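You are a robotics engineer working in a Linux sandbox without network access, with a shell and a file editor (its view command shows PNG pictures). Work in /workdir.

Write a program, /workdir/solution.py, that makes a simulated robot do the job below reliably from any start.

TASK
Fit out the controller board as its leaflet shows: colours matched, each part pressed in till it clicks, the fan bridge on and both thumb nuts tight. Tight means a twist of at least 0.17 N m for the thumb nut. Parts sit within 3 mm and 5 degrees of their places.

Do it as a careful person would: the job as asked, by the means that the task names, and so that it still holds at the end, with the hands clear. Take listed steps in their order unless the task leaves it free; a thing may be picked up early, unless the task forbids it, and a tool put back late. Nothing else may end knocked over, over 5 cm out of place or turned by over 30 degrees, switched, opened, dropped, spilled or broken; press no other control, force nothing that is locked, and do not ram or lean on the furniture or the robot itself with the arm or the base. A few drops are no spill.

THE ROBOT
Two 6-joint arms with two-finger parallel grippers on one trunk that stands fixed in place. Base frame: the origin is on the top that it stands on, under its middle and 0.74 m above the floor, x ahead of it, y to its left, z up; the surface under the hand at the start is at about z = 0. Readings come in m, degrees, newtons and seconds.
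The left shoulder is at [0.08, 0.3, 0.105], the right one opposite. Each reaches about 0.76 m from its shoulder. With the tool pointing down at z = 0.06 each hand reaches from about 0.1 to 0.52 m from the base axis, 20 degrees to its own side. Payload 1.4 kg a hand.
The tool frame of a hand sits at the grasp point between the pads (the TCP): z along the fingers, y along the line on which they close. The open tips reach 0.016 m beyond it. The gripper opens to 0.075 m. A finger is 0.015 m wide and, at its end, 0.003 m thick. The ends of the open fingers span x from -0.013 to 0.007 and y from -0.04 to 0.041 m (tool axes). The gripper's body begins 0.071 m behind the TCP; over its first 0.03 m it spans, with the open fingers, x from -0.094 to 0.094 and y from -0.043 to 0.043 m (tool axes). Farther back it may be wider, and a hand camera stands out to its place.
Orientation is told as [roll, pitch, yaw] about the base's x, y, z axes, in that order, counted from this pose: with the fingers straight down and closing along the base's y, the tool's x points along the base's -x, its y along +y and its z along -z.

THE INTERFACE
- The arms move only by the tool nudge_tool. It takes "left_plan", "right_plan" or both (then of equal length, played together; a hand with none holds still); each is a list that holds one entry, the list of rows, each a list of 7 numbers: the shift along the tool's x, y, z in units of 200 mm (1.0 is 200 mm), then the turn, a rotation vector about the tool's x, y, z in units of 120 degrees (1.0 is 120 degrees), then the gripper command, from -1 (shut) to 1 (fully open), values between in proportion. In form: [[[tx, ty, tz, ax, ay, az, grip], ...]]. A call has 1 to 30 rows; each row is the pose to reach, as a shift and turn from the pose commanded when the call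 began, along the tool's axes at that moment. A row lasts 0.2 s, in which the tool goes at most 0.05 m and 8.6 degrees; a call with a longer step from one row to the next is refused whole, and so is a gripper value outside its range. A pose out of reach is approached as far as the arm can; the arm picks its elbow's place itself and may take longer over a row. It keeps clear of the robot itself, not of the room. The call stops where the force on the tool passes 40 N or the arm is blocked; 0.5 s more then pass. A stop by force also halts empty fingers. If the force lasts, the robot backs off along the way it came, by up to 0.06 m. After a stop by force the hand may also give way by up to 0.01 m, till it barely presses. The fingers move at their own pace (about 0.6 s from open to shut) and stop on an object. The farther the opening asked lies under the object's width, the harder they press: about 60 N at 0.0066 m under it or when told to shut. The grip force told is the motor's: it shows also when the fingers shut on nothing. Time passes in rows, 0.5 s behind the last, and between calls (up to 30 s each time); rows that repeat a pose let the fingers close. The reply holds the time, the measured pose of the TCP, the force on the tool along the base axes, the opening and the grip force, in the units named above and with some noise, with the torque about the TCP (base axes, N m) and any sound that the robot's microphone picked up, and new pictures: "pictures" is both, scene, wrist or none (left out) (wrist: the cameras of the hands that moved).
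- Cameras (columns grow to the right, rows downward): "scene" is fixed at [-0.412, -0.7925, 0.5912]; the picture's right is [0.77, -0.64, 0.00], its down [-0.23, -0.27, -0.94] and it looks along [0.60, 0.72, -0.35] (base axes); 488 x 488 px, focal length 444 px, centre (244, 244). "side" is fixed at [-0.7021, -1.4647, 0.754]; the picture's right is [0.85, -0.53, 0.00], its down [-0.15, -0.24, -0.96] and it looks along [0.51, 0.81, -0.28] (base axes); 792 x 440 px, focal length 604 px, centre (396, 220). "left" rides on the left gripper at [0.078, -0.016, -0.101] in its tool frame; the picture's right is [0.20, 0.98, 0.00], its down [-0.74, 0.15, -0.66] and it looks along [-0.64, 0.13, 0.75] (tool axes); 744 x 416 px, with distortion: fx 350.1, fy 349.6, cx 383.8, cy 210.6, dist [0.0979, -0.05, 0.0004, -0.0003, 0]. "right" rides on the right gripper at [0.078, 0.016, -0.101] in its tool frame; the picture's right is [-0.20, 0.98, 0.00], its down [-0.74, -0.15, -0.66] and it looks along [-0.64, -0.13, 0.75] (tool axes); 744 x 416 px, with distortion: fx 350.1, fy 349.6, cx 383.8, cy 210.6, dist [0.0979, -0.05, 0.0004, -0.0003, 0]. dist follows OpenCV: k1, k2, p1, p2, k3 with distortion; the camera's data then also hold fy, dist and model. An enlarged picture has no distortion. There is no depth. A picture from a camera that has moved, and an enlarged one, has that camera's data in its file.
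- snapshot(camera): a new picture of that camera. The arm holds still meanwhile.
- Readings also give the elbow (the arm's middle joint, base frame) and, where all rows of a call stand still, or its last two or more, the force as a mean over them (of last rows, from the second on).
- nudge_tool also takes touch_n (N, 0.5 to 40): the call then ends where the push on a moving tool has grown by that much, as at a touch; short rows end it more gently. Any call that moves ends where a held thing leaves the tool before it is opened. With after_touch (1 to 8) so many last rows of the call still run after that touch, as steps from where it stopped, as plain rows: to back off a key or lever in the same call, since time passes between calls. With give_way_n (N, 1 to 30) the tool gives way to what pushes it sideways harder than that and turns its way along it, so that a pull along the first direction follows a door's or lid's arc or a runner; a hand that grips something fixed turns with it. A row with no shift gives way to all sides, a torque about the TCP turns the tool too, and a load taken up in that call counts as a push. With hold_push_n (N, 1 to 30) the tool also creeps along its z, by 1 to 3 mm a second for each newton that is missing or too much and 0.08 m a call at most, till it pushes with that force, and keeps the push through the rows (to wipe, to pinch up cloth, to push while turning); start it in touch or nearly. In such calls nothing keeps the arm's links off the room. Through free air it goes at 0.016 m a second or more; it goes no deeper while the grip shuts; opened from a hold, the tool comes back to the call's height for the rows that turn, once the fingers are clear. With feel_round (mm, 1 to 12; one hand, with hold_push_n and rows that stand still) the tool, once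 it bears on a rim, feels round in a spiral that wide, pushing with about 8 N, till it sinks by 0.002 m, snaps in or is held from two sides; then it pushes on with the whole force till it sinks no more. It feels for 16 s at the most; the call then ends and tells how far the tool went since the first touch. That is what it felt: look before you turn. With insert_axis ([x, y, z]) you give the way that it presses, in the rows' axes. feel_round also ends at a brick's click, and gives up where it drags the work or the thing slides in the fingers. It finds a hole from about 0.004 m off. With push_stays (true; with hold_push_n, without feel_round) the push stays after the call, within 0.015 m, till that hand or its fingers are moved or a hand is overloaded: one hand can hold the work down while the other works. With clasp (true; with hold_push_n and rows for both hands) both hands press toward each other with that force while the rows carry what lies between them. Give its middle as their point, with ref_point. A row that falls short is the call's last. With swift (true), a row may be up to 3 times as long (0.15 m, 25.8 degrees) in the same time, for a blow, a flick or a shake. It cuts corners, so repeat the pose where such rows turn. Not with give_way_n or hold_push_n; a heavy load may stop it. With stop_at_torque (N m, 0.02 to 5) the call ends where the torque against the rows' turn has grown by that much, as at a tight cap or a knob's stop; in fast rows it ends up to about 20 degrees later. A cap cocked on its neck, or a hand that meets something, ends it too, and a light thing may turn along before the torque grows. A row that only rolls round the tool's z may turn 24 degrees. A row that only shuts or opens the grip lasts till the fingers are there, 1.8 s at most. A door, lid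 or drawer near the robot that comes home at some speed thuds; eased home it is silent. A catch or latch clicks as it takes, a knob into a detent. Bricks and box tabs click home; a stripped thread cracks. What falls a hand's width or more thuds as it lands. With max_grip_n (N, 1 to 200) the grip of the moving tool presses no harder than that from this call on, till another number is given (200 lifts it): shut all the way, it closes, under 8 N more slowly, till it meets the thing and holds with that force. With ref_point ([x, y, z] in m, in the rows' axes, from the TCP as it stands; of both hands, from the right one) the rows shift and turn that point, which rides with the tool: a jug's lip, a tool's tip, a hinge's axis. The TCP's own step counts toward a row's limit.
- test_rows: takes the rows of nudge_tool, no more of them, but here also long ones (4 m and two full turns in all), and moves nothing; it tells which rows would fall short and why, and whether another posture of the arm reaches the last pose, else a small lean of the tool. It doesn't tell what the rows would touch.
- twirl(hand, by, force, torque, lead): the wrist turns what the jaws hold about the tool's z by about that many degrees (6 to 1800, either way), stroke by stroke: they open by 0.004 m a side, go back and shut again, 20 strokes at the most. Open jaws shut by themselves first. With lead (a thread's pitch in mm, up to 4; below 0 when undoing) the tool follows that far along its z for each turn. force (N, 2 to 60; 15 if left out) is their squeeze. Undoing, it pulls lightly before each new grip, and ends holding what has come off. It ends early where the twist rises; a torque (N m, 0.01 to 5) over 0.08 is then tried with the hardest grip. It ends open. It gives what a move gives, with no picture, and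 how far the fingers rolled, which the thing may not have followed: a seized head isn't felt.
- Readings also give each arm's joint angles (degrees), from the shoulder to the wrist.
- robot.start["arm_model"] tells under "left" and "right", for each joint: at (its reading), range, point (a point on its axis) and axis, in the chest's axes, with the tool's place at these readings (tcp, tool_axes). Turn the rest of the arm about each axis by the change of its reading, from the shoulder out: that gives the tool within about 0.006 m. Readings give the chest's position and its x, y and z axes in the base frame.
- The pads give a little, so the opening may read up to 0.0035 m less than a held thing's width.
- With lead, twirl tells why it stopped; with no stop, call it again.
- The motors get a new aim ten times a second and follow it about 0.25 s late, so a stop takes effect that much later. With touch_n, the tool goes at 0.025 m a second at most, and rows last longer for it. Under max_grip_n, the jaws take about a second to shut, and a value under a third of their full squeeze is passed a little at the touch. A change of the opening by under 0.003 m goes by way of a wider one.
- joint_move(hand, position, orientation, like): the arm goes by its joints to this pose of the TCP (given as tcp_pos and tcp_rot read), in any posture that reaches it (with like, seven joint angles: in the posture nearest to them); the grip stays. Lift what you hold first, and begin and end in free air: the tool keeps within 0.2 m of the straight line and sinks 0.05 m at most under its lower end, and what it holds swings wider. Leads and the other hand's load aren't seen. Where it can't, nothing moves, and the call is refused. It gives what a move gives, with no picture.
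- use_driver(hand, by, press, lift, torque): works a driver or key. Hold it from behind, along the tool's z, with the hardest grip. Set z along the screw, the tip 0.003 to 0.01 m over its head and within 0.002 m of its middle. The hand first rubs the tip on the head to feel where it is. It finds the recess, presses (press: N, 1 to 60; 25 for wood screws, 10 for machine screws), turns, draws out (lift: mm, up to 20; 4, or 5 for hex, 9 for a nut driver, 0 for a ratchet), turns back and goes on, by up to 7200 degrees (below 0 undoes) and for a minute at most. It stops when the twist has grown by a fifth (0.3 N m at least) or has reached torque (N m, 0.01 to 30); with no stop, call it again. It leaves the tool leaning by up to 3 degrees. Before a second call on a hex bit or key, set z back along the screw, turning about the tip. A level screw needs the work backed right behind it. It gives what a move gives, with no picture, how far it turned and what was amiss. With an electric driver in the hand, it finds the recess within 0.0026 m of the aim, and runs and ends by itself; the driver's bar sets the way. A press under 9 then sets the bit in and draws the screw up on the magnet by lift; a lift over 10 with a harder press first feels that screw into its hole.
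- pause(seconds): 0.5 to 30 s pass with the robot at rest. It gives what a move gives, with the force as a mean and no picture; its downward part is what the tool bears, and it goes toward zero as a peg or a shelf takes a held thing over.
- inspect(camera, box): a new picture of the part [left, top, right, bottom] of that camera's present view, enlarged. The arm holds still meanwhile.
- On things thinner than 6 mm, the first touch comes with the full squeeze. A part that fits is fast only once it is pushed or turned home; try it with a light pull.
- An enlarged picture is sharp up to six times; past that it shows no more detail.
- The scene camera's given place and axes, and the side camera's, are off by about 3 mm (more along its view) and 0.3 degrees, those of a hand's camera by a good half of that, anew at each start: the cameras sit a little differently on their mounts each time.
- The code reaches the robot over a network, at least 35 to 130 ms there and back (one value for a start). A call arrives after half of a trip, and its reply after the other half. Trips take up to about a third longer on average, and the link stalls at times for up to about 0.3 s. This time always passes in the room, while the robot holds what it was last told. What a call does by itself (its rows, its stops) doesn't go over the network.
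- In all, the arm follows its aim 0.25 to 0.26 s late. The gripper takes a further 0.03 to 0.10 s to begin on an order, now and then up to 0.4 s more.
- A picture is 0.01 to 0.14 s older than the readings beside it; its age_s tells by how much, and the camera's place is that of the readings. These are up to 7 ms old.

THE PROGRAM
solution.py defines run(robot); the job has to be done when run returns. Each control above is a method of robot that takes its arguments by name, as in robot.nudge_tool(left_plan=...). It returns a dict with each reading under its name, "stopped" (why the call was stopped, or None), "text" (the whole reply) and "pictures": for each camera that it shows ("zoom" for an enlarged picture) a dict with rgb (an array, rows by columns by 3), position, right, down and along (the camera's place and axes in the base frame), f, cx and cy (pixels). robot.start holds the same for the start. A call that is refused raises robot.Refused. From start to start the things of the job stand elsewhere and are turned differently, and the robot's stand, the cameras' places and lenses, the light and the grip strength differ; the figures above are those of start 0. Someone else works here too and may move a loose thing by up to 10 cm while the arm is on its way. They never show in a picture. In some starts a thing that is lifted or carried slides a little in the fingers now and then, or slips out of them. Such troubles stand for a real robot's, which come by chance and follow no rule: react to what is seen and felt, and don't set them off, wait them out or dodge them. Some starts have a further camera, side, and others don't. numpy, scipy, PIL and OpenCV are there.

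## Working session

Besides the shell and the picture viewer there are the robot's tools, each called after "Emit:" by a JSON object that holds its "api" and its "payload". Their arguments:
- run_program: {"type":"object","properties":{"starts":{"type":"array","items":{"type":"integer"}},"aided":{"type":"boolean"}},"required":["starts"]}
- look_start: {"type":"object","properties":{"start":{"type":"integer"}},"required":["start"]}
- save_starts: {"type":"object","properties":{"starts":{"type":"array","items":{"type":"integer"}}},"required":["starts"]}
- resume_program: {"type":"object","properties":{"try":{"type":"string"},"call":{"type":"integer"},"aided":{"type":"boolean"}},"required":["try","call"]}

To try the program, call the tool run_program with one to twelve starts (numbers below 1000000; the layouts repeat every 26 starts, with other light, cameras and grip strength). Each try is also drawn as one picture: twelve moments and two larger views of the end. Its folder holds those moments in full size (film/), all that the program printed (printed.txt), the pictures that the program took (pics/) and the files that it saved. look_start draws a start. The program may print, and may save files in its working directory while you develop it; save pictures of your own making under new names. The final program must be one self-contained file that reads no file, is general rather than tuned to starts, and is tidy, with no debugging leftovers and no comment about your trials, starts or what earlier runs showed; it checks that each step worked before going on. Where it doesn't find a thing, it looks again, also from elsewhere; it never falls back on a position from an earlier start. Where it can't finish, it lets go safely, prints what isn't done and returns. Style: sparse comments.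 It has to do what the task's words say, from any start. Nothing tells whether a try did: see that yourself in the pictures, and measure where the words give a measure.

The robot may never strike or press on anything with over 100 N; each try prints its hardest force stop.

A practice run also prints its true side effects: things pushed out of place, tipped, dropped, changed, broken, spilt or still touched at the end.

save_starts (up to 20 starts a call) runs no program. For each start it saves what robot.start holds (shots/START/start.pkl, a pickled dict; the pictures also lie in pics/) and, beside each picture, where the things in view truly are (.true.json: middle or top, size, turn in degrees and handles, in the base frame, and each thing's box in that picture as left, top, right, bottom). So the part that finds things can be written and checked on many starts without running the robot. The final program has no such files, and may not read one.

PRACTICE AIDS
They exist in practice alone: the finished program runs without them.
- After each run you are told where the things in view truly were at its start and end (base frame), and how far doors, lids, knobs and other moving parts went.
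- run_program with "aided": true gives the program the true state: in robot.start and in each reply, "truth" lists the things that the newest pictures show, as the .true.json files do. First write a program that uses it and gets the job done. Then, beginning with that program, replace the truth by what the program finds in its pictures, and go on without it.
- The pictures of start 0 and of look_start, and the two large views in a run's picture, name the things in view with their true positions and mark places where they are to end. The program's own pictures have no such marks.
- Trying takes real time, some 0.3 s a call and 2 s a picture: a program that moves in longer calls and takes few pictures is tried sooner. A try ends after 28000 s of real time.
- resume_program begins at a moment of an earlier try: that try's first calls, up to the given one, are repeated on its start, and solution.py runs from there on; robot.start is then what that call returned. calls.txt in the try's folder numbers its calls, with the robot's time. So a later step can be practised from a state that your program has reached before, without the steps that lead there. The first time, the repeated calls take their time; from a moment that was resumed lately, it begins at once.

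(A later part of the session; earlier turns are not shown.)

View /workdir/v/a.png

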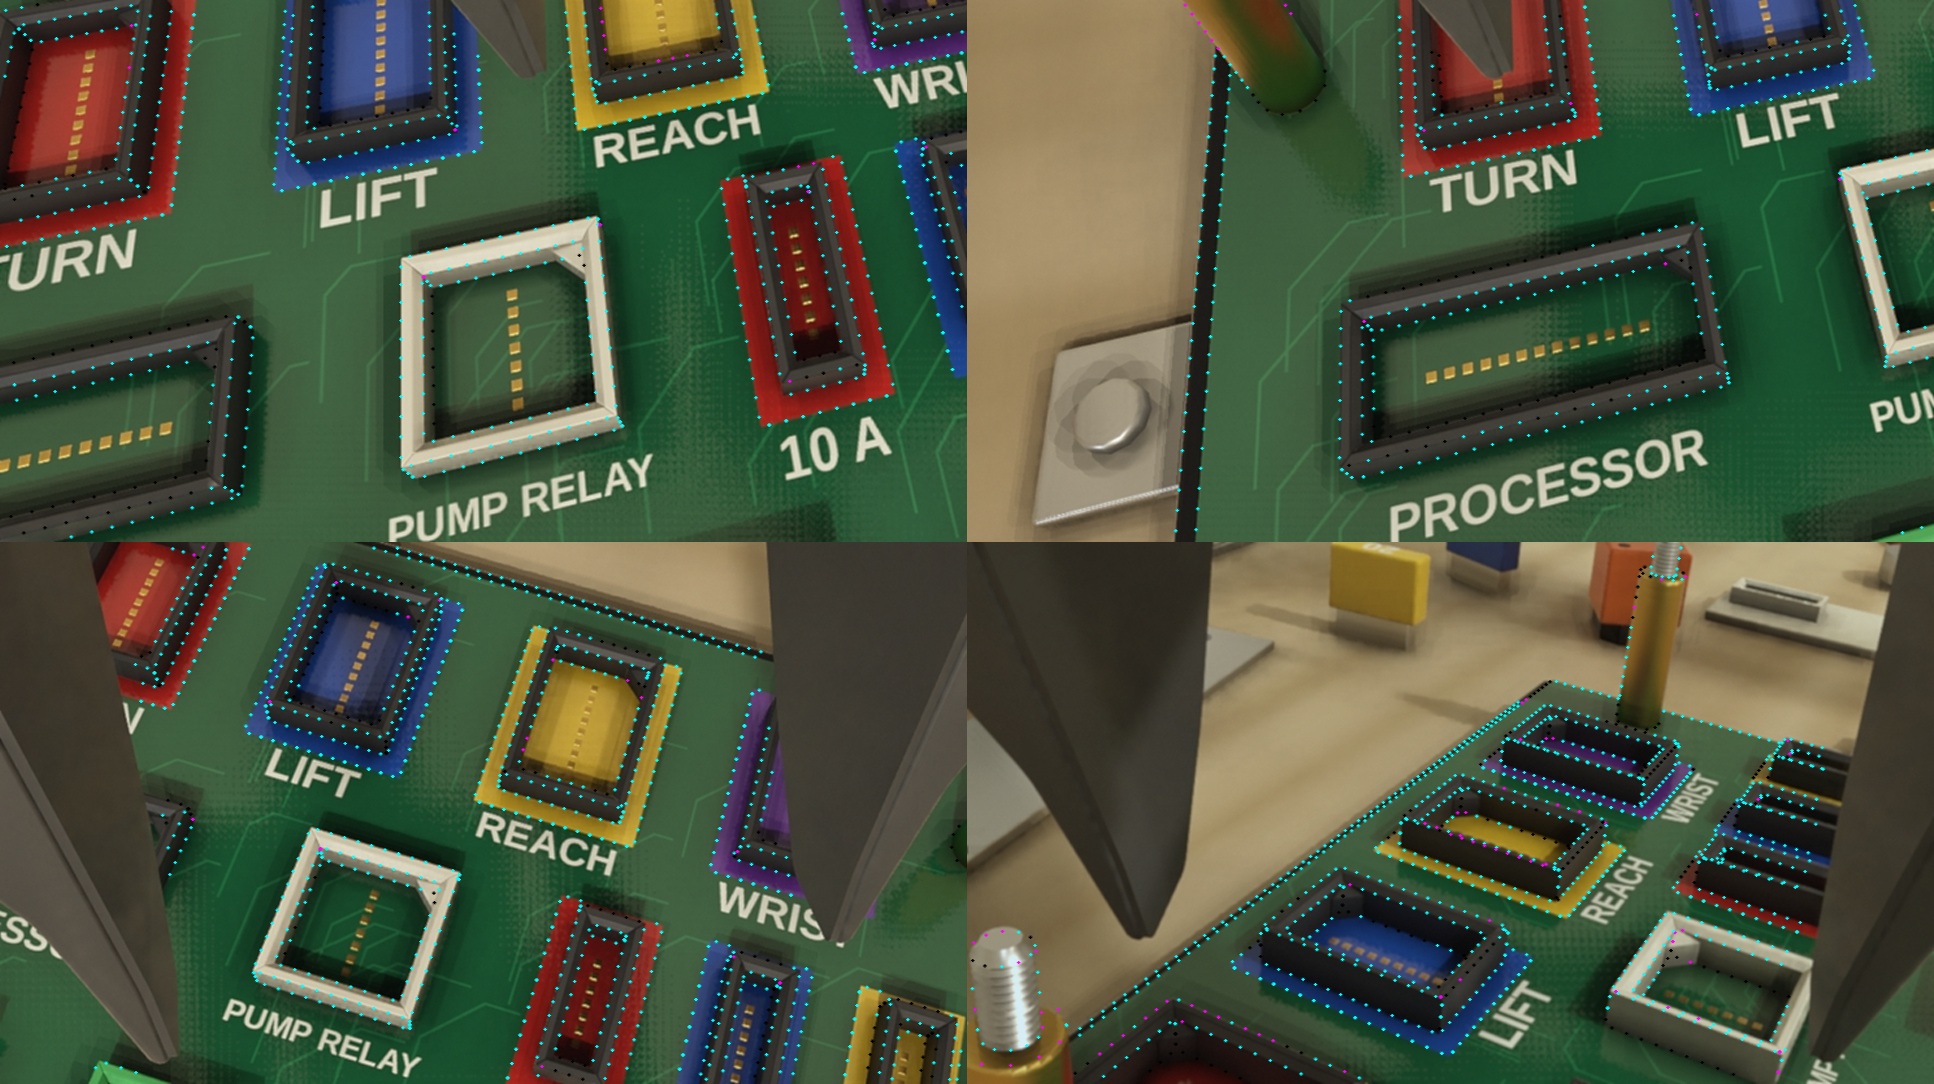

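```bash
cd /workdir; ls; ls runs src v
```

```text
__pycache__
an1.py
dv.py
ex.py
fb2.py
fitboard.py
fitter.py
mont.py
pics
runs
shots
solution.py
src
start0
truth.py
v
runs:
002_start1
004_start0
005_start0
006_start0
007_start0
008_start0
009_start0
010_start3

src:
a_geo.py
c_track.py

v:
a.png
b.png
bP.pkl
bstops.pkl
```

```bash
cd /workdir; cat src/a_geo.py; cat src/c_track.py
```

```text
"""Fits out the arm controller board, guided by the hand cameras."""
import itertools

import cv2
import numpy as np
from scipy import ndimage
from scipy.optimize import least_squares
from scipy.spatial import ConvexHull
from scipy.spatial.transform import Rotation

MM = 1e-3
DEG = np.pi / 180
X, Y, Z = np.eye(3)
DOWN = np.diag([-1.0, 1.0, -1.0])


# ---------------------------------------------------------------- geometry

def unit(v):
    return v / np.maximum(np.linalg.norm(v, axis=-1, keepdims=True), 1e-12)


def cross(a, b):
    return a[..., [1, 2, 0]] * b[..., [2, 0, 1]] - a[..., [2, 0, 1]] * b[..., [1, 2, 0]]


def rot(vector):
    return cv2.Rodrigues(np.asarray(vector, float))[0]


def rotvec(matrix):
    return Rotation.from_matrix(matrix[:3, :3]).as_rotvec()


def frame(rotation=None, place=(0, 0, 0)):
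    pose = np.eye(4)
    if rotation is not None:
        pose[:3, :3] = rotation
    pose[:3, 3] = place
    return pose


def inv(pose):
    return frame(pose[:3, :3].T, -pose[:3, :3].T @ pose[:3, 3])


def apply(pose, points):
    return np.asarray(points) @ pose[:3, :3].T + pose[:3, 3]


def shifted(pose, shift):
    return frame(pose[:3, :3], pose[:3, 3] + shift)


def stepped(pose, step):
    """The pose shifted by step[:3] and turned about its own origin by step[3:]."""
    return frame(rot(step[3:]) @ pose[:3, :3], pose[:3, 3] + step[:3])


def step_between(start, end):
    return np.r_[end[:3, 3] - start[:3, 3], rotvec(end[:3, :3] @ start[:3, :3].T)]


def yaw_of(pose):
    return np.arctan2(pose[1, 0], pose[0, 0])


def wrapped(angle):
    return (angle + np.pi) % (2 * np.pi) - np.pi


def nearest_rotation(matrix):
    left, _, right = np.linalg.svd(matrix)
    return left @ right


# ---------------------------------------------------------------- solids

PALETTE = {
    "wood": (190, 160, 115), "red": (180, 42, 34), "blue": (40, 65, 145),
    "yellow": (205, 160, 40), "purple": (100, 45, 125), "green": (65, 150, 70),
    "teal": (35, 130, 115), "orange": (215, 100, 40), "pcb": (50, 95, 60),
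    "black": (45, 42, 38), "white": (215, 205, 180), "steel": (160, 152, 135),
    "brass": (150, 115, 40), "finger": (70, 66, 58),
}
COLOUR = {name: index for index, name in enumerate(PALETTE)}


class Piece:
    """A convex solid of one colour; its corners are given in mm."""

    def __init__(self, corners, colour, bevel=0.0, traced=True):
        self.corners = np.array(corners, float) * MM
        self.colour, self.bevel, self.traced = COLOUR[colour], bevel * MM, traced
        hull = ConvexHull(self.corners)
        _, first = np.unique(hull.equations.round(6) + 0.0, axis=0, return_index=True)
        self.planes = hull.equations[first]
        normals = hull.equations[:, :3]
        self.edges = [
            (*self.corners[np.delete(hull.simplices[i], k)], normals[i], normals[j])
            for i, row in enumerate(hull.neighbors) for k, j in enumerate(row)
            if j > i and normals[i] @ normals[j] < 0.9999]


def prism(outline, z0, z1, colour, **options):
    return Piece([(x, y, z) for x, y in outline for z in (z0, z1)], colour, **options)


def rectangle(width, depth, x=0.0, y=0.0):
    return [(x + i * width / 2, y + j * depth / 2) for i, j in ((1, 1), (-1, 1), (-1, -1), (1, -1))]


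def box(width, depth, z0, z1, colour, x=0.0, y=0.0, **options):
    return prism(rectangle(width, depth, x, y), z0, z1, colour, **options)


def disc(diameter, z0, z1, colour, x=0.0, y=0.0, sides=12, **options):
    angles = np.arange(sides) * 2 * np.pi / sides
    radius = diameter / 2 * 3 / (1 + 2 * np.cos(np.pi / sides))
    outline = np.c_[x + radius * np.cos(angles), y + radius * np.sin(angles)]
    return prism(outline, z0, z1, colour, **options)


def keyed_foot(width, depth, height, key, colour):
    outline = rectangle(width, depth)[1:] + [(width / 2, depth / 2 - key), (width / 2 - key, depth / 2)]
    return prism(outline, 0, height, colour)


def socket(width, depth, z0, z1, colour, x=0.0, y=0.0, wall=3.0, lead=2.0):
    """Four walls whose tops slope inward; width and depth are the outer sizes."""
    outer = rectangle(width, depth, x, y)
    inner = rectangle(width - 2 * wall, depth - 2 * wall, x, y)
    return [Piece([(*outer[k], z) for k in (i - 1, i) for z in (z0, z1)]
                  + [(*inner[k], z) for k in (i - 1, i) for z in (z0, z1 - lead)], colour)
            for i in range(4)]


class Shape:
    """A rigid union of pieces, with points along its edges for tracking and for clearance."""

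    def __init__(self, pieces, spacing=1.5):
        self.planes = np.tile([0.0, 0, 0, -1], (len(pieces), max(len(p.planes) for p in pieces), 1))
        for row, piece in zip(self.planes, pieces):
            row[:len(piece.planes)] = piece.planes
        self.colours = np.array([p.colour for p in pieces])
        self.centres = np.array([(p.corners.min(0) + p.corners.max(0)) / 2 for p in pieces])
        self.radii = np.array([np.linalg.norm(p.corners - c, axis=1).max()
                               for p, c in zip(pieces, self.centres)])
        self.corners = np.vstack([p.corners for p in pieces])
        self.centre = (self.corners.min(0) + self.corners.max(0)) / 2
        self.radius = np.linalg.norm(self.corners - self.centre, axis=1).max()
        rows = []
        for piece in pieces:
            for a, b, n1, n2 in piece.edges:
                length = np.linalg.norm(b - a)
                count = int(round(length / (spacing * MM) + 0.3))
                rows += [np.r_[a + (b - a) * (k + 0.5) / count, (b - a) / length, n1, n2,
                               piece.bevel, piece.traced, piece.colour] for k in range(count)]
        rows = np.array(rows)
        self.points = np.vstack([rows[:, :3], self.corners])
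        self.trace = rows[rows[:, 13] > 0]

    def cast(self, origin, rays):
        """Distance, colour and face normal of each unit ray's first hit."""
        reach, colour, normal = np.full(len(rays), np.inf), np.zeros(len(rays), int), np.zeros(rays.shape)
        to_centres = self.centres - origin
        miss = (to_centres ** 2).sum(1) - np.maximum(rays @ to_centres.T, 0) ** 2
        ray, piece = np.nonzero(miss < self.radii ** 2)
        height = (self.planes[..., :3] @ origin + self.planes[..., 3])[piece]
        slope = np.einsum("pfk,pk->pf", self.planes[piece, :, :3], rays[ray])
        crossing = -height / np.where(np.abs(slope) < 1e-9, 1e-9, slope)
        entries = np.where(slope <= -1e-9, crossing, -np.inf)
        entry = entries.max(1)
        hit = np.flatnonzero((entry < np.where(slope > -1e-9, crossing, np.inf).min(1)) & (entry > 0))
        hit = hit[np.argsort(-entry[hit])]
        reach[ray[hit]] = entry[hit]
        colour[ray[hit]] = self.colours[piece[hit]]
        normal[ray[hit]] = self.planes[piece[hit], entries[hit].argmax(1), :3]
        return reach, colour, normal

    def distance(self, points, limit):
        """A lower bound of the least distance from the points to the shape, up to the limit."""
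        points = points[((points - self.centre) ** 2).sum(1) < (self.radius + limit) ** 2]
        point, piece = np.nonzero(((points[:, None] - self.centres) ** 2).sum(2) < (self.radii + limit) ** 2)
        planes = self.planes[piece]
        heights = np.einsum("pfk,pk->pf", planes[..., :3], points[point]) + planes[..., 3]
        return heights.max(1).min(initial=limit)


def cast(bodies, origin, rays):
    """First hits among (shape, pose) bodies: distance, colour, normal and the body's index."""
    reach, colour = np.full(len(rays), np.inf), np.zeros(len(rays), int)
    normal, owner = np.zeros(rays.shape), np.full(len(rays), -1)
    for index, (shape, pose) in enumerate(bodies):
        to_centre = apply(pose, shape.centre) - origin
        near = np.flatnonzero(to_centre @ to_centre - np.maximum(rays @ to_centre, 0) ** 2 < shape.radius ** 2)
        if len(near):
            far, tint, face = shape.cast(apply(inv(pose), origin), rays[near] @ pose[:3, :3])
            first = far < reach[near]
            near = near[first]
            reach[near], colour[near], owner[near] = far[first], tint[first], index
            normal[near] = face[first] @ pose[:3, :3].T
    return reach, colour, normal, owner


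# ---------------------------------------------------------------- pictures and edge tracking

TONE_AXES = np.array([[0.707, -0.707, 0], [0.408, 0.408, -0.816], [0.2, 0.2, 0.2]], np.float32).T


def tone(rgb):
    """Two log-chroma values and a weakened log-brightness."""
    return np.log(np.asarray(rgb, np.float32) + 12) @ TONE_AXES


TONES = tone(list(PALETTE.values()))


def camera_frame(picture):
    axes = np.array([picture["right"], picture["down"], picture["along"]]).T
    return frame(nearest_rotation(axes), picture["position"])


class View:
    """A colour-balanced picture with its lens and its camera's pose in the room."""

    def __init__(self, picture, pose, gains):
        self.image = picture["rgb"].astype(np.float32) * np.float32(gains)
        self.size = np.array(self.image.shape[1::-1])
        self.focal = np.array([picture["f"], picture.get("fy", picture["f"])])
        self.centre = np.array([picture["cx"], picture["cy"]]) - 0.5
        self.lens = np.array(picture.get("dist", np.zeros(5)), float)
        self.pose = pose

    def _bend(self, flat):
        k1, k2, p1, p2, _ = self.lens
        x, y = flat[..., 0], flat[..., 1]
        r2 = np.minimum(x * x + y * y, 2.0)
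        radial = flat * (k1 * r2 + k2 * r2 * r2)[..., None]
        return radial + np.stack([2 * p1 * x * y + p2 * (r2 + 2 * x * x), p1 * (r2 + 2 * y * y) + 2 * p2 * x * y], -1)

    def project(self, points):
        local = apply(inv(self.pose), points)
        flat = local[..., :2] / np.maximum(local[..., 2:], 1e-3)
        return (flat + self._bend(flat)) * self.focal + self.centre

    def rays(self, pixels):
        bent = flat = (pixels - self.centre) / self.focal
        for _ in range(4 if self.lens.any() else 0):
            flat = bent - self._bend(flat)
        return unit(np.concatenate([flat, np.ones_like(flat[..., :1])], -1)) @ self.pose[:3, :3].T

    def inside(self, pixels, margin=3):
        return ((pixels > margin) & (pixels < self.size - 1 - margin)).all(-1)

    def sample(self, pixels):
        return cv2.remap(self.image, np.float32(pixels), None, cv2.INTER_LINEAR, borderMode=cv2.BORDER_REPLICATE)

    def pixel_size(self, point):
        return np.linalg.norm(point - self.pose[:3, 3]) / self.focal[0]


def likeness(tones, colours):
    """How much the tones look like the palette's colours, from 0 to 1, however they are lit."""
    wanted = TONES[colours]
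    strength = np.linalg.norm(wanted[..., :2], axis=-1)
    towards = wanted[..., :2] / np.maximum(strength, 1e-6)[..., None]
    offset = tones - wanted
    along = offset[..., 0] * towards[..., 0] + offset[..., 1] * towards[..., 1]
    across = offset[..., 0] * towards[..., 1] - offset[..., 1] * towards[..., 0]
    error = ((along / (0.12 + 0.3 * strength)) ** 2 + (across / (0.12 + 0.08 * strength)) ** 2
             + (offset[..., 2] / 0.4) ** 2)
    return np.exp(-error / 2)


class Outline:
    """The edges of a body that a view should show, with the colours on their two sides."""

    def __init__(self, view, shape, pose, others):
        self.view = view
        rows, turn, eye = shape.trace, pose[:3, :3], view.pose[:3, 3]
        sight = unit(rows[:, :3] - apply(inv(pose), eye))
        n1, n2 = rows[:, 6:9], rows[:, 9:12]
        front1, front2 = (n1 * sight).sum(1) < 0, (n2 * sight).sum(1) < 0
        rim = front1 != front2
        keep = rim | (front1 & ((n1 * n2).sum(1) < 0.8))
        keep &= view.inside(view.project(apply(pose, rows[:, :3])))
        keep &= np.abs((rows[:, 3:6] * sight).sum(1)) < 0.97
        rows, sight, n1, n2, rim = rows[keep], sight[keep], n1[keep], n2[keep], rim[keep]
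        outward = unit(cross(rows[:, 3:6], sight))
        outward *= np.sign((outward * (n1 + n2)).sum(1) + 1e-9)[:, None]
        sharp = apply(pose, rows[:, :3])
        pixels = view.project(sharp)
        tangent = unit(view.project(sharp + rows[:, 3:6] @ turn.T * 1e-4) - pixels)
        normals = np.c_[tangent[:, 1], -tangent[:, 0]]
        normals *= np.sign(((view.project(sharp + outward @ turn.T * 1e-4) - pixels) * normals).sum(1))[:, None]
        aside = np.clip(0.5 * MM / view.pixel_size(apply(pose, shape.centre)), 1.2, 3.0)
        rays = view.rays(np.vstack([pixels, pixels - aside * normals, pixels + aside * normals]))
        reach, colour, face, _ = (np.split(a, 3) for a in cast([(shape, pose)] + others, eye, rays))
        depth = np.linalg.norm(sharp - eye, axis=1)
        stepped_back = np.minimum(reach[2], 9) > depth + 3 * MM
        shaded = ((face[1] * face[2]).sum(1) < 0.8) | stepped_back
        keep = (reach[0] > depth - 0.4 * MM) & (np.abs(reach[1] - depth) < 4 * MM) & (reach[2] > depth - 4 * MM)
        keep &= (colour[1] != colour[2]) | shaded
        rounded = rows[:, :3] + rows[:, 12:13] * (np.where(rim[:, None], outward, unit(n1 + n2)) - n1 - n2)
        self.points, self.normals = rounded[keep], normals[keep]
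        self.inner, self.outer = colour[1][keep], colour[2][keep]

    def search(self, pose, span):
        """Looks across each edge for its place; gives the pixels found and their weights."""
        view, count = self.view, len(self.points)
        if not count:
            return np.zeros((0, 2)), np.zeros(0)
        world = apply(pose, self.points)
        span = max(span / view.pixel_size(world.mean(0)), 2.0)
        stride = max(span / 12, 0.75)
        half = int(np.ceil(span / stride))
        offsets = np.arange(-half - 3, half + 4) * stride
        pixels = view.project(world)
        colours = view.sample(pixels[:, None] + offsets[:, None] * self.normals[:, None])
        tones = tone(colours)
        change = (tones[:, 1:-5] + tones[:, 2:-4] - tones[:, 4:-2] - tones[:, 5:-1]) / 2
        expected = TONES[self.inner] - TONES[self.outer]
        same = (self.inner == self.outer)[:, None]
        contrast = np.where(same, np.abs(change[..., 2]), (change * unit(expected)[:, None]).sum(2))
        contrast = np.clip(contrast / np.where(same, 0.35, 0.1 + 0.5 * np.linalg.norm(expected, axis=1)[:, None]), 0, 1.5)
        match = ((0.1 + 0.9 * likeness(tones[:, :-6], self.inner[:, None]))
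                 * (0.4 + 0.6 * likeness(tones[:, 6:], self.outer[:, None])))
        score = contrast * match
        best = (score * np.exp(-0.7 * (offsets[3:-3] / span) ** 2)).argmax(1)
        rows = np.arange(count)[:, None]
        window = colours[rows, best[:, None] + np.arange(7)]
        slope = (np.diff(window, axis=1) * unit(window[:, 5] - window[:, 1])[:, None]).sum(2)
        slope = np.maximum(slope - 0.3 * slope.max(1, keepdims=True), 0) ** 2 + 1e-9
        found = offsets[best + 3] + stride * (slope @ (np.arange(6) - 2.5)) / slope.sum(1)
        weights = np.minimum(score[rows[:, 0], best], 1.0) * view.inside(pixels)
        return pixels + found[:, None] * self.normals, np.where(weights > 0.08, weights, 0)

    def errors(self, pose, pixels):
        """The distances to the pixels found, in metres, and how a step of the pose changes them."""
        view = self.view
        world = apply(pose, self.points)
        local = apply(inv(view.pose), world)
        scale = local[:, 2] / view.focal[0]
        errors = ((pixels - view.project(world)) * self.normals).sum(1) * scale
        push = np.c_[self.normals, -(self.normals * local[:, :2]).sum(1) / local[:, 2]] @ view.pose[:3, :3].T
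        return errors, np.c_[push, cross(world - pose[:3, 3], push)], scale


class Fit:
    """A body's pose, drawn from a guess onto the edges in the views."""

    def __init__(self, views, shape, guess, doubt, others=(), spans=(4, 2, 1, 0.6)):
        self.pose, self.quality, self.count = guess, 0.0, 0
        prior = np.diag(1 / np.square(doubt))
        self.information = np.zeros((6, 6))
        traced_at = None
        for span in np.array(spans) * MM:
            if traced_at is None or np.abs(step_between(traced_at, self.pose) * [1, 1, 1, .03, .03, .03]).max() > MM:
                outlines = [Outline(view, shape, self.pose, list(others)) for view in views]
                outlines, traced_at = [o for o in outlines if len(o.points)], self.pose
            if not outlines:
                return
            found = [o.search(self.pose, span) for o in outlines]
            strength = np.concatenate([weights for _, weights in found])
            for softness in (0.6, 0.3, 0.2):
                errors, slopes, scale = map(np.concatenate, zip(*(
                    o.errors(self.pose, pixels) for o, (pixels, _) in zip(outlines, found))))
                noise = 0.1 * MM + 0.5 * scale
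                agreement = 1 / (1 + (errors / np.maximum(softness * span, noise)) ** 2) ** 2
                weights = strength * agreement / (3 * np.maximum(0.1 * span, noise)) ** 2
                self.information = slopes.T @ (slopes * weights[:, None])
                pull = slopes.T @ (weights * errors) - prior @ step_between(guess, self.pose)
                self.pose = stepped(self.pose, np.linalg.solve(self.information + prior, pull))
            marked = np.concatenate([o.inner != o.outer for o in outlines])
            close = (strength > 0.15) & (np.abs(errors) < 0.25 * MM + scale)
            self.count = int(close.sum())
            self.quality = (close * np.where(marked, 1, 0.2)).sum() / (np.where(marked, 1, 0.2).sum() + 3)
            self.outlines, self.found = outlines, found
```

```bash
cd /workdir; cat ex.py; cat dv.py; cat fitboard.py; cat fitter.py; cat fb2.py; cat truth.py; cat mont.py
```

```text
import numpy as np, time, pickle
from scipy.spatial.transform import Rotation as Rot
R0=np.diag([-1.,1,-1])
def rpy(r): return Rot.from_euler('xyz',r,degrees=True).as_matrix()@R0
def rv(w): return Rot.from_rotvec(w).as_matrix()
class Kin:
    def __init__(s,start,h):
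        m=start['arm_model'][h]; k=[0,1,3,4,5,6]; c=np.array(start['chest position'])
        s.q0=np.radians(np.array(m['at'])[k]); s.lim=np.radians(np.array(m['range'])[k])
        s.pt=np.array(m['point'])[k]+c; s.ax=np.array(m['axis'])[k]; s.ax/=np.linalg.norm(s.ax,axis=1)[:,None]
        s.p=np.array(m['tcp'])+c; u,_,v=np.linalg.svd(np.array(m['tool_axes']).T); s.R=u@v
    def fk(s,q,jac=False):
        R=np.eye(3); t=np.zeros(3); A=[];P=[]
        for i in range(6):
            A.append(R@s.ax[i]); P.append(R@s.pt[i]+t)
            Ri=rv(s.ax[i]*(q[i]-s.q0[i])); t=t+R@(s.pt[i]-Ri@s.pt[i]); R=R@Ri
        p=R@s.p+t
        if jac:
            A=np.array(A);P=np.array(P)
            return p,R@s.R,np.vstack([np.cross(A,p-P).T,A.T])
        return p,R@s.R
    def ik(s,p,R,q=None):
        q=s.q0.copy() if q is None else q.copy()
        for _ in range(60):
            pp,RR,J=s.fk(q,True); e=np.r_[p-pp,0.2*Rot.from_matrix(R@RR.T).as_rotvec()]; J[3:]*=0.2
            if np.linalg.norm(e)<1e-5: break
            d=J.T@np.linalg.solve(J@J.T+1e-4*np.eye(6),e); d*=min(1,0.4/np.abs(d).max())
            q=np.clip(q+d,s.lim[:,0],s.lim[:,1])
        return q,np.linalg.norm(e)
class Ex:
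    def __init__(s,robot):
        s.r=robot; s.o=robot.start; s.log=[]; s.g={'left':1,'right':1}
        s.cmd={h:(np.array([0.4,k*0.3,0.12]),R0.copy()) for h,k in (('left',1),('right',-1))}
    def go(s,h,p,r,g=None,pic='none',step=0.04,hold=1,**kw):
        if g is None: g=s.g[h]
        s.g[h]=g
        p0,Ra=s.cmd[h]; R=rpy(r) if len(np.shape(r))==1 else r; p=np.array(p,float)
        d=Ra.T@(p-p0); w=Rot.from_matrix(Ra.T@R).as_rotvec(degrees=True)
        n=int(max(1,np.ceil(np.linalg.norm(d)/step),np.ceil(np.linalg.norm(w)/8)))
        rows=[list(d*k/n/0.2)+list(w*k/n/120)+[g] for k in range(1,n+1)]
        rows+=[rows[-1]]*hold
        o=s.o=s.r.nudge_tool(**{h+'_plan':[rows]},pictures=pic,**kw)
        s.cmd[h]=(p,R)
        print('go',h,p.round(4),np.round(Rot.from_matrix(R@R0).as_euler('xyz',degrees=True),1),'->',o[h+'_tcp_pos'],o[h+'_tcp_rot'],o[h+'_joint angles'],o[h+'_ft_force'],o[h+'_finger_gap'],o['stopped'],[l for l in o['text'].split('\n') if not l.startswith(('left_','right_','chest','t:','right joints','left joints'))])
        return o
    def proj(s,h,P):
        p=np.array(s.o[h+'_tcp_pos']); R=rpy(s.o[h+'_tcp_rot']); k=1 if h=='left' else -1
        c=p+R@[0.078,-0.016*k,-0.101]; A=np.array([[0.2*k,0.98,0],[-0.74,0.15*k,-0.66],[-0.64,0.13*k,0.75]])@R.T
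        v=A@(np.array(P)-c); return 383.8+350*v[0]/v[2],210.6+350*v[1]/v[2]
    def zoom(s,h,P,z=4):
        u,v=s.proj(h,P); w=372/z; hh=208/z
        u=np.clip(u,w,744-w); v=np.clip(v,hh,416-hh)
        return s.r.inspect(camera=h,box=[int(u-w),int(v-hh),int(u+w),int(v+hh)])
class Jx:
    def __init__(s,robot,h,p0,r=(0,0,0)):
        s.r=robot; s.h=h; s.K=Kin(robot.start,h); s.g=1
        s.o=robot.joint_move(hand=h,position=list(p0),orientation=list(r))
        s.cmd=(np.array(p0,float),rpy(r)); s.qc=s.K.ik(*s.cmd,s.meas())[0]; s.log=[]
    def meas(s):
        o=s.o;h=s.h
        q=np.radians(np.array(o[h+'_joint angles'])[[0,1,3,4,5,6]])
        return s.K.ik(np.array(o[h+'_tcp_pos']),rpy(o[h+'_tcp_rot']),q)[0]
    def rows(s,qs,tag='',**kw):
        pa,Ra=s.cmd; out=[]
        for q in qs:
            p,R=s.K.fk(q); out.append(list(Ra.T@(p-pa)/0.2)+list(Rot.from_matrix(Ra.T@R).as_rotvec(degrees=True)/120)+[s.g])
        s.cmd=(p,R); s.qc=q; kw.setdefault('pictures','none')
        s.o=o=s.r.nudge_tool(**{s.h+'_plan':[out]},**kw)
        s.log.append(dict(tag=tag,qc=q,q=s.meas(),F=o[s.h+'_ft_force'],T=o[s.h+'_wrist_torque'],stopped=o['stopped'],t=o['t']))
        return o
    def line(s,p,R,step=0.03):
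        pa,Ra=s.cmd; w=Rot.from_matrix(R@Ra.T).as_rotvec(); n=int(max(1,np.ceil(np.linalg.norm(p-pa)/step),np.ceil(np.linalg.norm(w)/0.13)))
        q=s.qc; out=[]
        for k in range(1,n+1):
            q=s.K.ik(pa+(p-pa)*k/n,rv(w*k/n)@Ra,q)[0]; out.append(q)
        return out
import json,cv2,numpy as np,glob,pickle,time
np.set_printoptions(precision=2,suppress=True,linewidth=170)
def loadpic(f):
    d=json.load(open(f[:-4]+'.json')); d['rgb']=cv2.imread(f)[...,::-1].copy(); return d
def load_src(g,upto='z'):
    for f in sorted(glob.glob('/workdir/src/*.py')):
        if f.split('/')[-1][0]<=upto: exec(compile(open(f).read(),f,'exec'),g)
def draw(view,fits,sc=2,crop=None):
    im=np.clip(view.image,0,255).astype(np.uint8)[...,::-1]
    im=cv2.resize(im,None,fx=sc,fy=sc,interpolation=cv2.INTER_CUBIC); allp=[]
    for F in fits:
        for o,(px,w) in zip(getattr(F,'outlines',[]),getattr(F,'found',[])):
            if o.view is not view: continue
            P=view.project(o.points@F.pose[:3,:3].T+F.pose[:3,3]); e=np.abs(((px-P)*o.normals).sum(1)); allp.append(P)
            for p,ww,ee in zip(P,w,e):
                c=(255,255,0) if ww>0.15 and ee<1.3 else (255,0,255) if ww>0.15 else (0,0,0)
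                cv2.circle(im,tuple(int(a) for a in (p+0.5)*sc*8-4),8,c,-1,cv2.LINE_AA,3)
    if crop and allp:
        P=np.vstack(allp); c=((P.min(0)+P.max(0))/2*sc).astype(int); r=int((P.max(0)-P.min(0)).max()*sc*0.62)+8
        im=np.pad(im,((r,r),(r,r),(0,0)))[c[1]:c[1]+2*r,c[0]:c[0]+2*r]; im=cv2.resize(im,(crop,crop),interpolation=cv2.INTER_AREA)
    return im
from dv import *
load_src(globals(),'c')
from mont import mont
P0=dict(W=220,D=140,bw=224,bd=144,bh=1.6,dv=44,dp=45,pw=30,pd=40,dw=24,dd=33,sh=7,wall=3,lead=2,
  cu=-63,cv=-8.5,cw=52,cd=23,ru=-2,rv=-8,rw=27.5,fu=38,fp=26,fv=-8,fw=12,fd=29,fpw=18,fpd=35,tu=0,tp=45,tv=-52,tw=25,td=16,th=7,su=100,sv=44,sd=10,sz=36,sz2=48,H=9)
def board(p):
    g=type('o',(),p); L=[box(g.bw,g.bd,-g.H,-g.bh,'black'),box(g.W,g.D,-g.bh,0,'pcb')]; kw=dict(wall=g.wall,lead=g.lead)
    for i,c in enumerate(('red','blue','yellow','purple')):
        u=(i-1.5)*g.dp; L+=[box(g.pw,g.pd,0,0.05,c,u,g.dv)]+socket(g.dw,g.dd,0,g.sh,'black',u,g.dv,**kw)
        L+=socket(g.tw,g.td,0,g.th,'green',g.tu+(i-1.5)*g.tp,g.tv,**kw)
    for i,c in enumerate(('red','blue','yellow')):
        u=g.fu+i*g.fp; L+=[box(g.fpw,g.fpd,0,0.05,c,u,g.fv)]+socket(g.fw,g.fd,0,g.sh,'black',u,g.fv,**kw)
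    L+=socket(g.cw,g.cd,0,g.sh,'black',g.cu,g.cv,**kw)+socket(g.rw,g.rw,0,g.sh,'white',g.ru,g.rv,**kw)
    for k in (-1,1): L+=[disc(g.sd,0,g.sz,'brass',k*g.su,g.sv),disc(6,g.sz,g.sz2,'steel',k*g.su,g.sv)]
    return L
def fingers(gap):
    L=[]
    for k in (1,-1):
        y=lambda t:k*(gap/2+t)
        L+=[Piece([(x,y(t),z) for x,z,T in ((8,17,3.5),(-4,17,3.5),(8,-10,8),(-31,-10,8)) for t in (-0.8,T)],'finger'),
            Piece([(x,y(t),z) for x,z,T in ((8,-10,8),(-31,-10,8),(8,-70,27),(-98,-70,27),(-80,-45,10)) for t in (-0.8,T)],'finger')]
    return Shape(L+[box(106,90,-88,-59,'finger',-45)],5)
def stops(run):
    out=[]
    for f in sorted(glob.glob(f'runs/{run}/pics/*.png')):
        n=f.split('/')[-1]
        if n.startswith('000'): continue
        if 'zoom' not in n: out.append((n[4:-4],[f]))
        elif out: out[-1][1].append(f)
    return out
def mount(h):
    k=1 if h=='left' else -1
    return frame(nearest_rotation(np.array([[0.2*k,0.98,0],[-0.74,0.15*k,-0.66],[-0.64,0.13*k,0.75]]).T),[0.078,-0.016*k,-0.101])
GAIN={'right':(1,1,1),'left':(0.85,0.93,0.97)}
if __name__=='__main__':
    B0=frame(rot(Z*-88.3*DEG),[0.3225,-0.0895,0.009]); sh=Shape(board(P0),3); ims=[]; S=[]
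    for h,fs in stops('006_start0')[:10]:
        V=[View(p,camera_frame(p),GAIN[h]) for p in map(loadpic,fs)]
        oth=[(fingers(75),V[0].pose@inv(mount(h)))]
        t=time.time(); F=Fit(V[:1],sh,B0,[.01]*3+[.05]*3,oth,spans=(12,8,5,3,2,1)); t=time.time()-t
        print(h,fs[0][-13:],t,F.quality,F.count,step_between(B0,F.pose)*[1e3,1e3,1e3,57,57,57])
        ims.append(draw(V[0],[F],1.3)); S.append((h,fs,F.pose))
    pickle.dump(S,open('v/bstops.pkl','wb'))
    mont(ims[:6],2)
from dv import *
load_src(globals(),'c')
from scipy.spatial import cKDTree
def fit_params(model,P,stops,free,spacing,rounds=(2,1.5,1,0.8,0.6,0.5),doubt=[.01]*3+[.05]*3,marked_only=False,sig=3.0):
    """stops: list of [views,pose,others]"""
    P=dict(P); P00=dict(P)
    for span in rounds:
        L=model(P); sh=Shape(L,spacing); C=np.vstack([p.corners for p in L]); off=np.cumsum([0]+[len(p.corners) for p in L])
        idx=[];pts=[]
        for p,o in zip(L,off):
            for a,b,n1,n2 in p.edges:
                ia=o+np.linalg.norm(p.corners-a,axis=1).argmin(); ib=o+np.linalg.norm(p.corners-b,axis=1).argmin()
                n=int(round(np.linalg.norm(b-a)/(spacing*MM)+0.3))
                for k in range(n): t=(k+.5)/n; idx.append((ia,ib,t)); pts.append(a+(b-a)*t)
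        idx=np.array(idx); tree=cKDTree(pts)
        dC=np.stack([(np.vstack([p.corners for p in model({**P,k:P[k]+0.01})])-C)/0.01 for k in free],-1)
        H=np.eye(len(free))/sig**2; g=-np.array([P[k]-P00[k] for k in free])/sig**2; Q=[]
        for s in stops:
            F=Fit(s[0],sh,s[1],doubt,s[2],spans=(span*1.5,span)); s[1]=F.pose; Q.append(F.quality)
            if len(s)>3: s[3]=F
            else: s.append(F)
            Js=[];es=[];ws=[]
            for o,(px,w) in zip(F.outlines,F.found):
                e,J,sc=o.errors(F.pose,px); i=idx[tree.query(o.points)[1]]; t=i[:,2,None,None]
                dP=dC[i[:,0].astype(int)]*(1-t)+dC[i[:,1].astype(int)]*t
                Jp=np.einsum('nk,nkp->np',J[:,:3]@F.pose[:3,:3],dP); noise=0.05*MM+0.5*sc
                w=w/(1+(e/np.maximum(noise,0.5*span*MM))**2)**2/(3*noise)**2
                if marked_only: w=w*np.where(o.inner!=o.outer,1,0.1)
                Js.append(np.c_[J,Jp]); es.append(e); ws.append(w)
            J=np.vstack(Js); e=np.concatenate(es); w=np.concatenate(ws); A=J.T@(J*w[:,None]); b=J.T@(w*e)
            Ai=np.linalg.inv(A[:6,:6]+np.diag(1/np.square(doubt)))
            H+=A[6:,6:]-A[6:,:6]@Ai@A[:6,6:]; g+=b[6:]-A[6:,:6]@Ai@b[:6]
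        d=np.linalg.solve(H,g)
        for k,x in zip(free,d): P[k]+=float(np.clip(x,-1.5,1.5))
        print(span,np.round(np.mean(Q),3),np.abs(d).max().round(2))
    sd=np.sqrt(np.diag(np.linalg.inv(H)))
    print(', '.join(f'{k}={P[k]:.2f}({s:.2f})' for k,s in zip(free,sd)))
    return P
from fitboard import *
from fitter import fit_params
S=[]
for h,fs,pose in pickle.load(open('v/bstops.pkl','rb')):
    V=[View(p,camera_frame(p),GAIN[h]) for p in map(loadpic,fs)]
    S.append([V,pose,[(fingers(75),V[0].pose@inv(mount(h)))]])
P=fit_params(board,P0,S,[k for k in P0 if k not in('dp',)],2.5,rounds=(3,3,2,2,1.5,1,0.8,0.6,0.5,0.5))
pickle.dump(P,open('v/bP.pkl','wb'))
B0=frame(rot(Z*-88.3*DEG),[0.3225,-0.0895,0.009])
for s in S:
    print(step_between(B0,s[1])*[1e3,1e3,1e3,57,57,57], [ (step_between(s[1],Fit([v],Shape(board(P),2.5),s[1],[.01]*3+[.05]*3,s[2],spans=(1,.6)).pose)*1e3)[:3].round(1) for v in s[0][:3]])
mont([draw(S[i][0][j],[S[i][3]],1.3) for i,j in ((0,2),(1,2),(3,3),(9,3))],2)
import json,glob,numpy as np
def things(s):
    out=[]
    for ss in range(s%26,200,26):
      for f in glob.glob(f'/workdir/shots/{ss}/pics/*.true.json'):
        for t in json.load(open(f))['things']:
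            if not any(t['name']==u['name'] and np.linalg.norm(np.subtract(t['centre'],u['centre']))<0.008 for u in out): out.append(t)
    return out
import sys,glob,cv2,numpy as np
def mont(files,cols=3,scale=1.0,crop=None,flip=True,out='/workdir/v/a.png'):
    L=[]
    for f in files:
        a=cv2.imread(f) if isinstance(f,str) else f
        if flip: a=a[::-1,::-1]
        if crop: a=a[:, (a.shape[1]-crop)//2:(a.shape[1]+crop)//2]
        a=cv2.resize(a,None,fx=scale,fy=scale,interpolation=cv2.INTER_AREA)
        if isinstance(f,str): cv2.putText(a,f.split('/')[-1][:-4],(3,14),0,0.45,(255,255,255),1)
        L.append(a)
    h=max(l.shape[0] for l in L); w=max(l.shape[1] for l in L)
    L=[np.pad(l,((0,h-l.shape[0]),(0,w-l.shape[1]),(0,0))) for l in L]
    L+=[L[0]*0]*(-len(L)%cols)
    cv2.imwrite(out,np.vstack([np.hstack(L[i:i+cols]) for i in range(0,len(L),cols)]))
```

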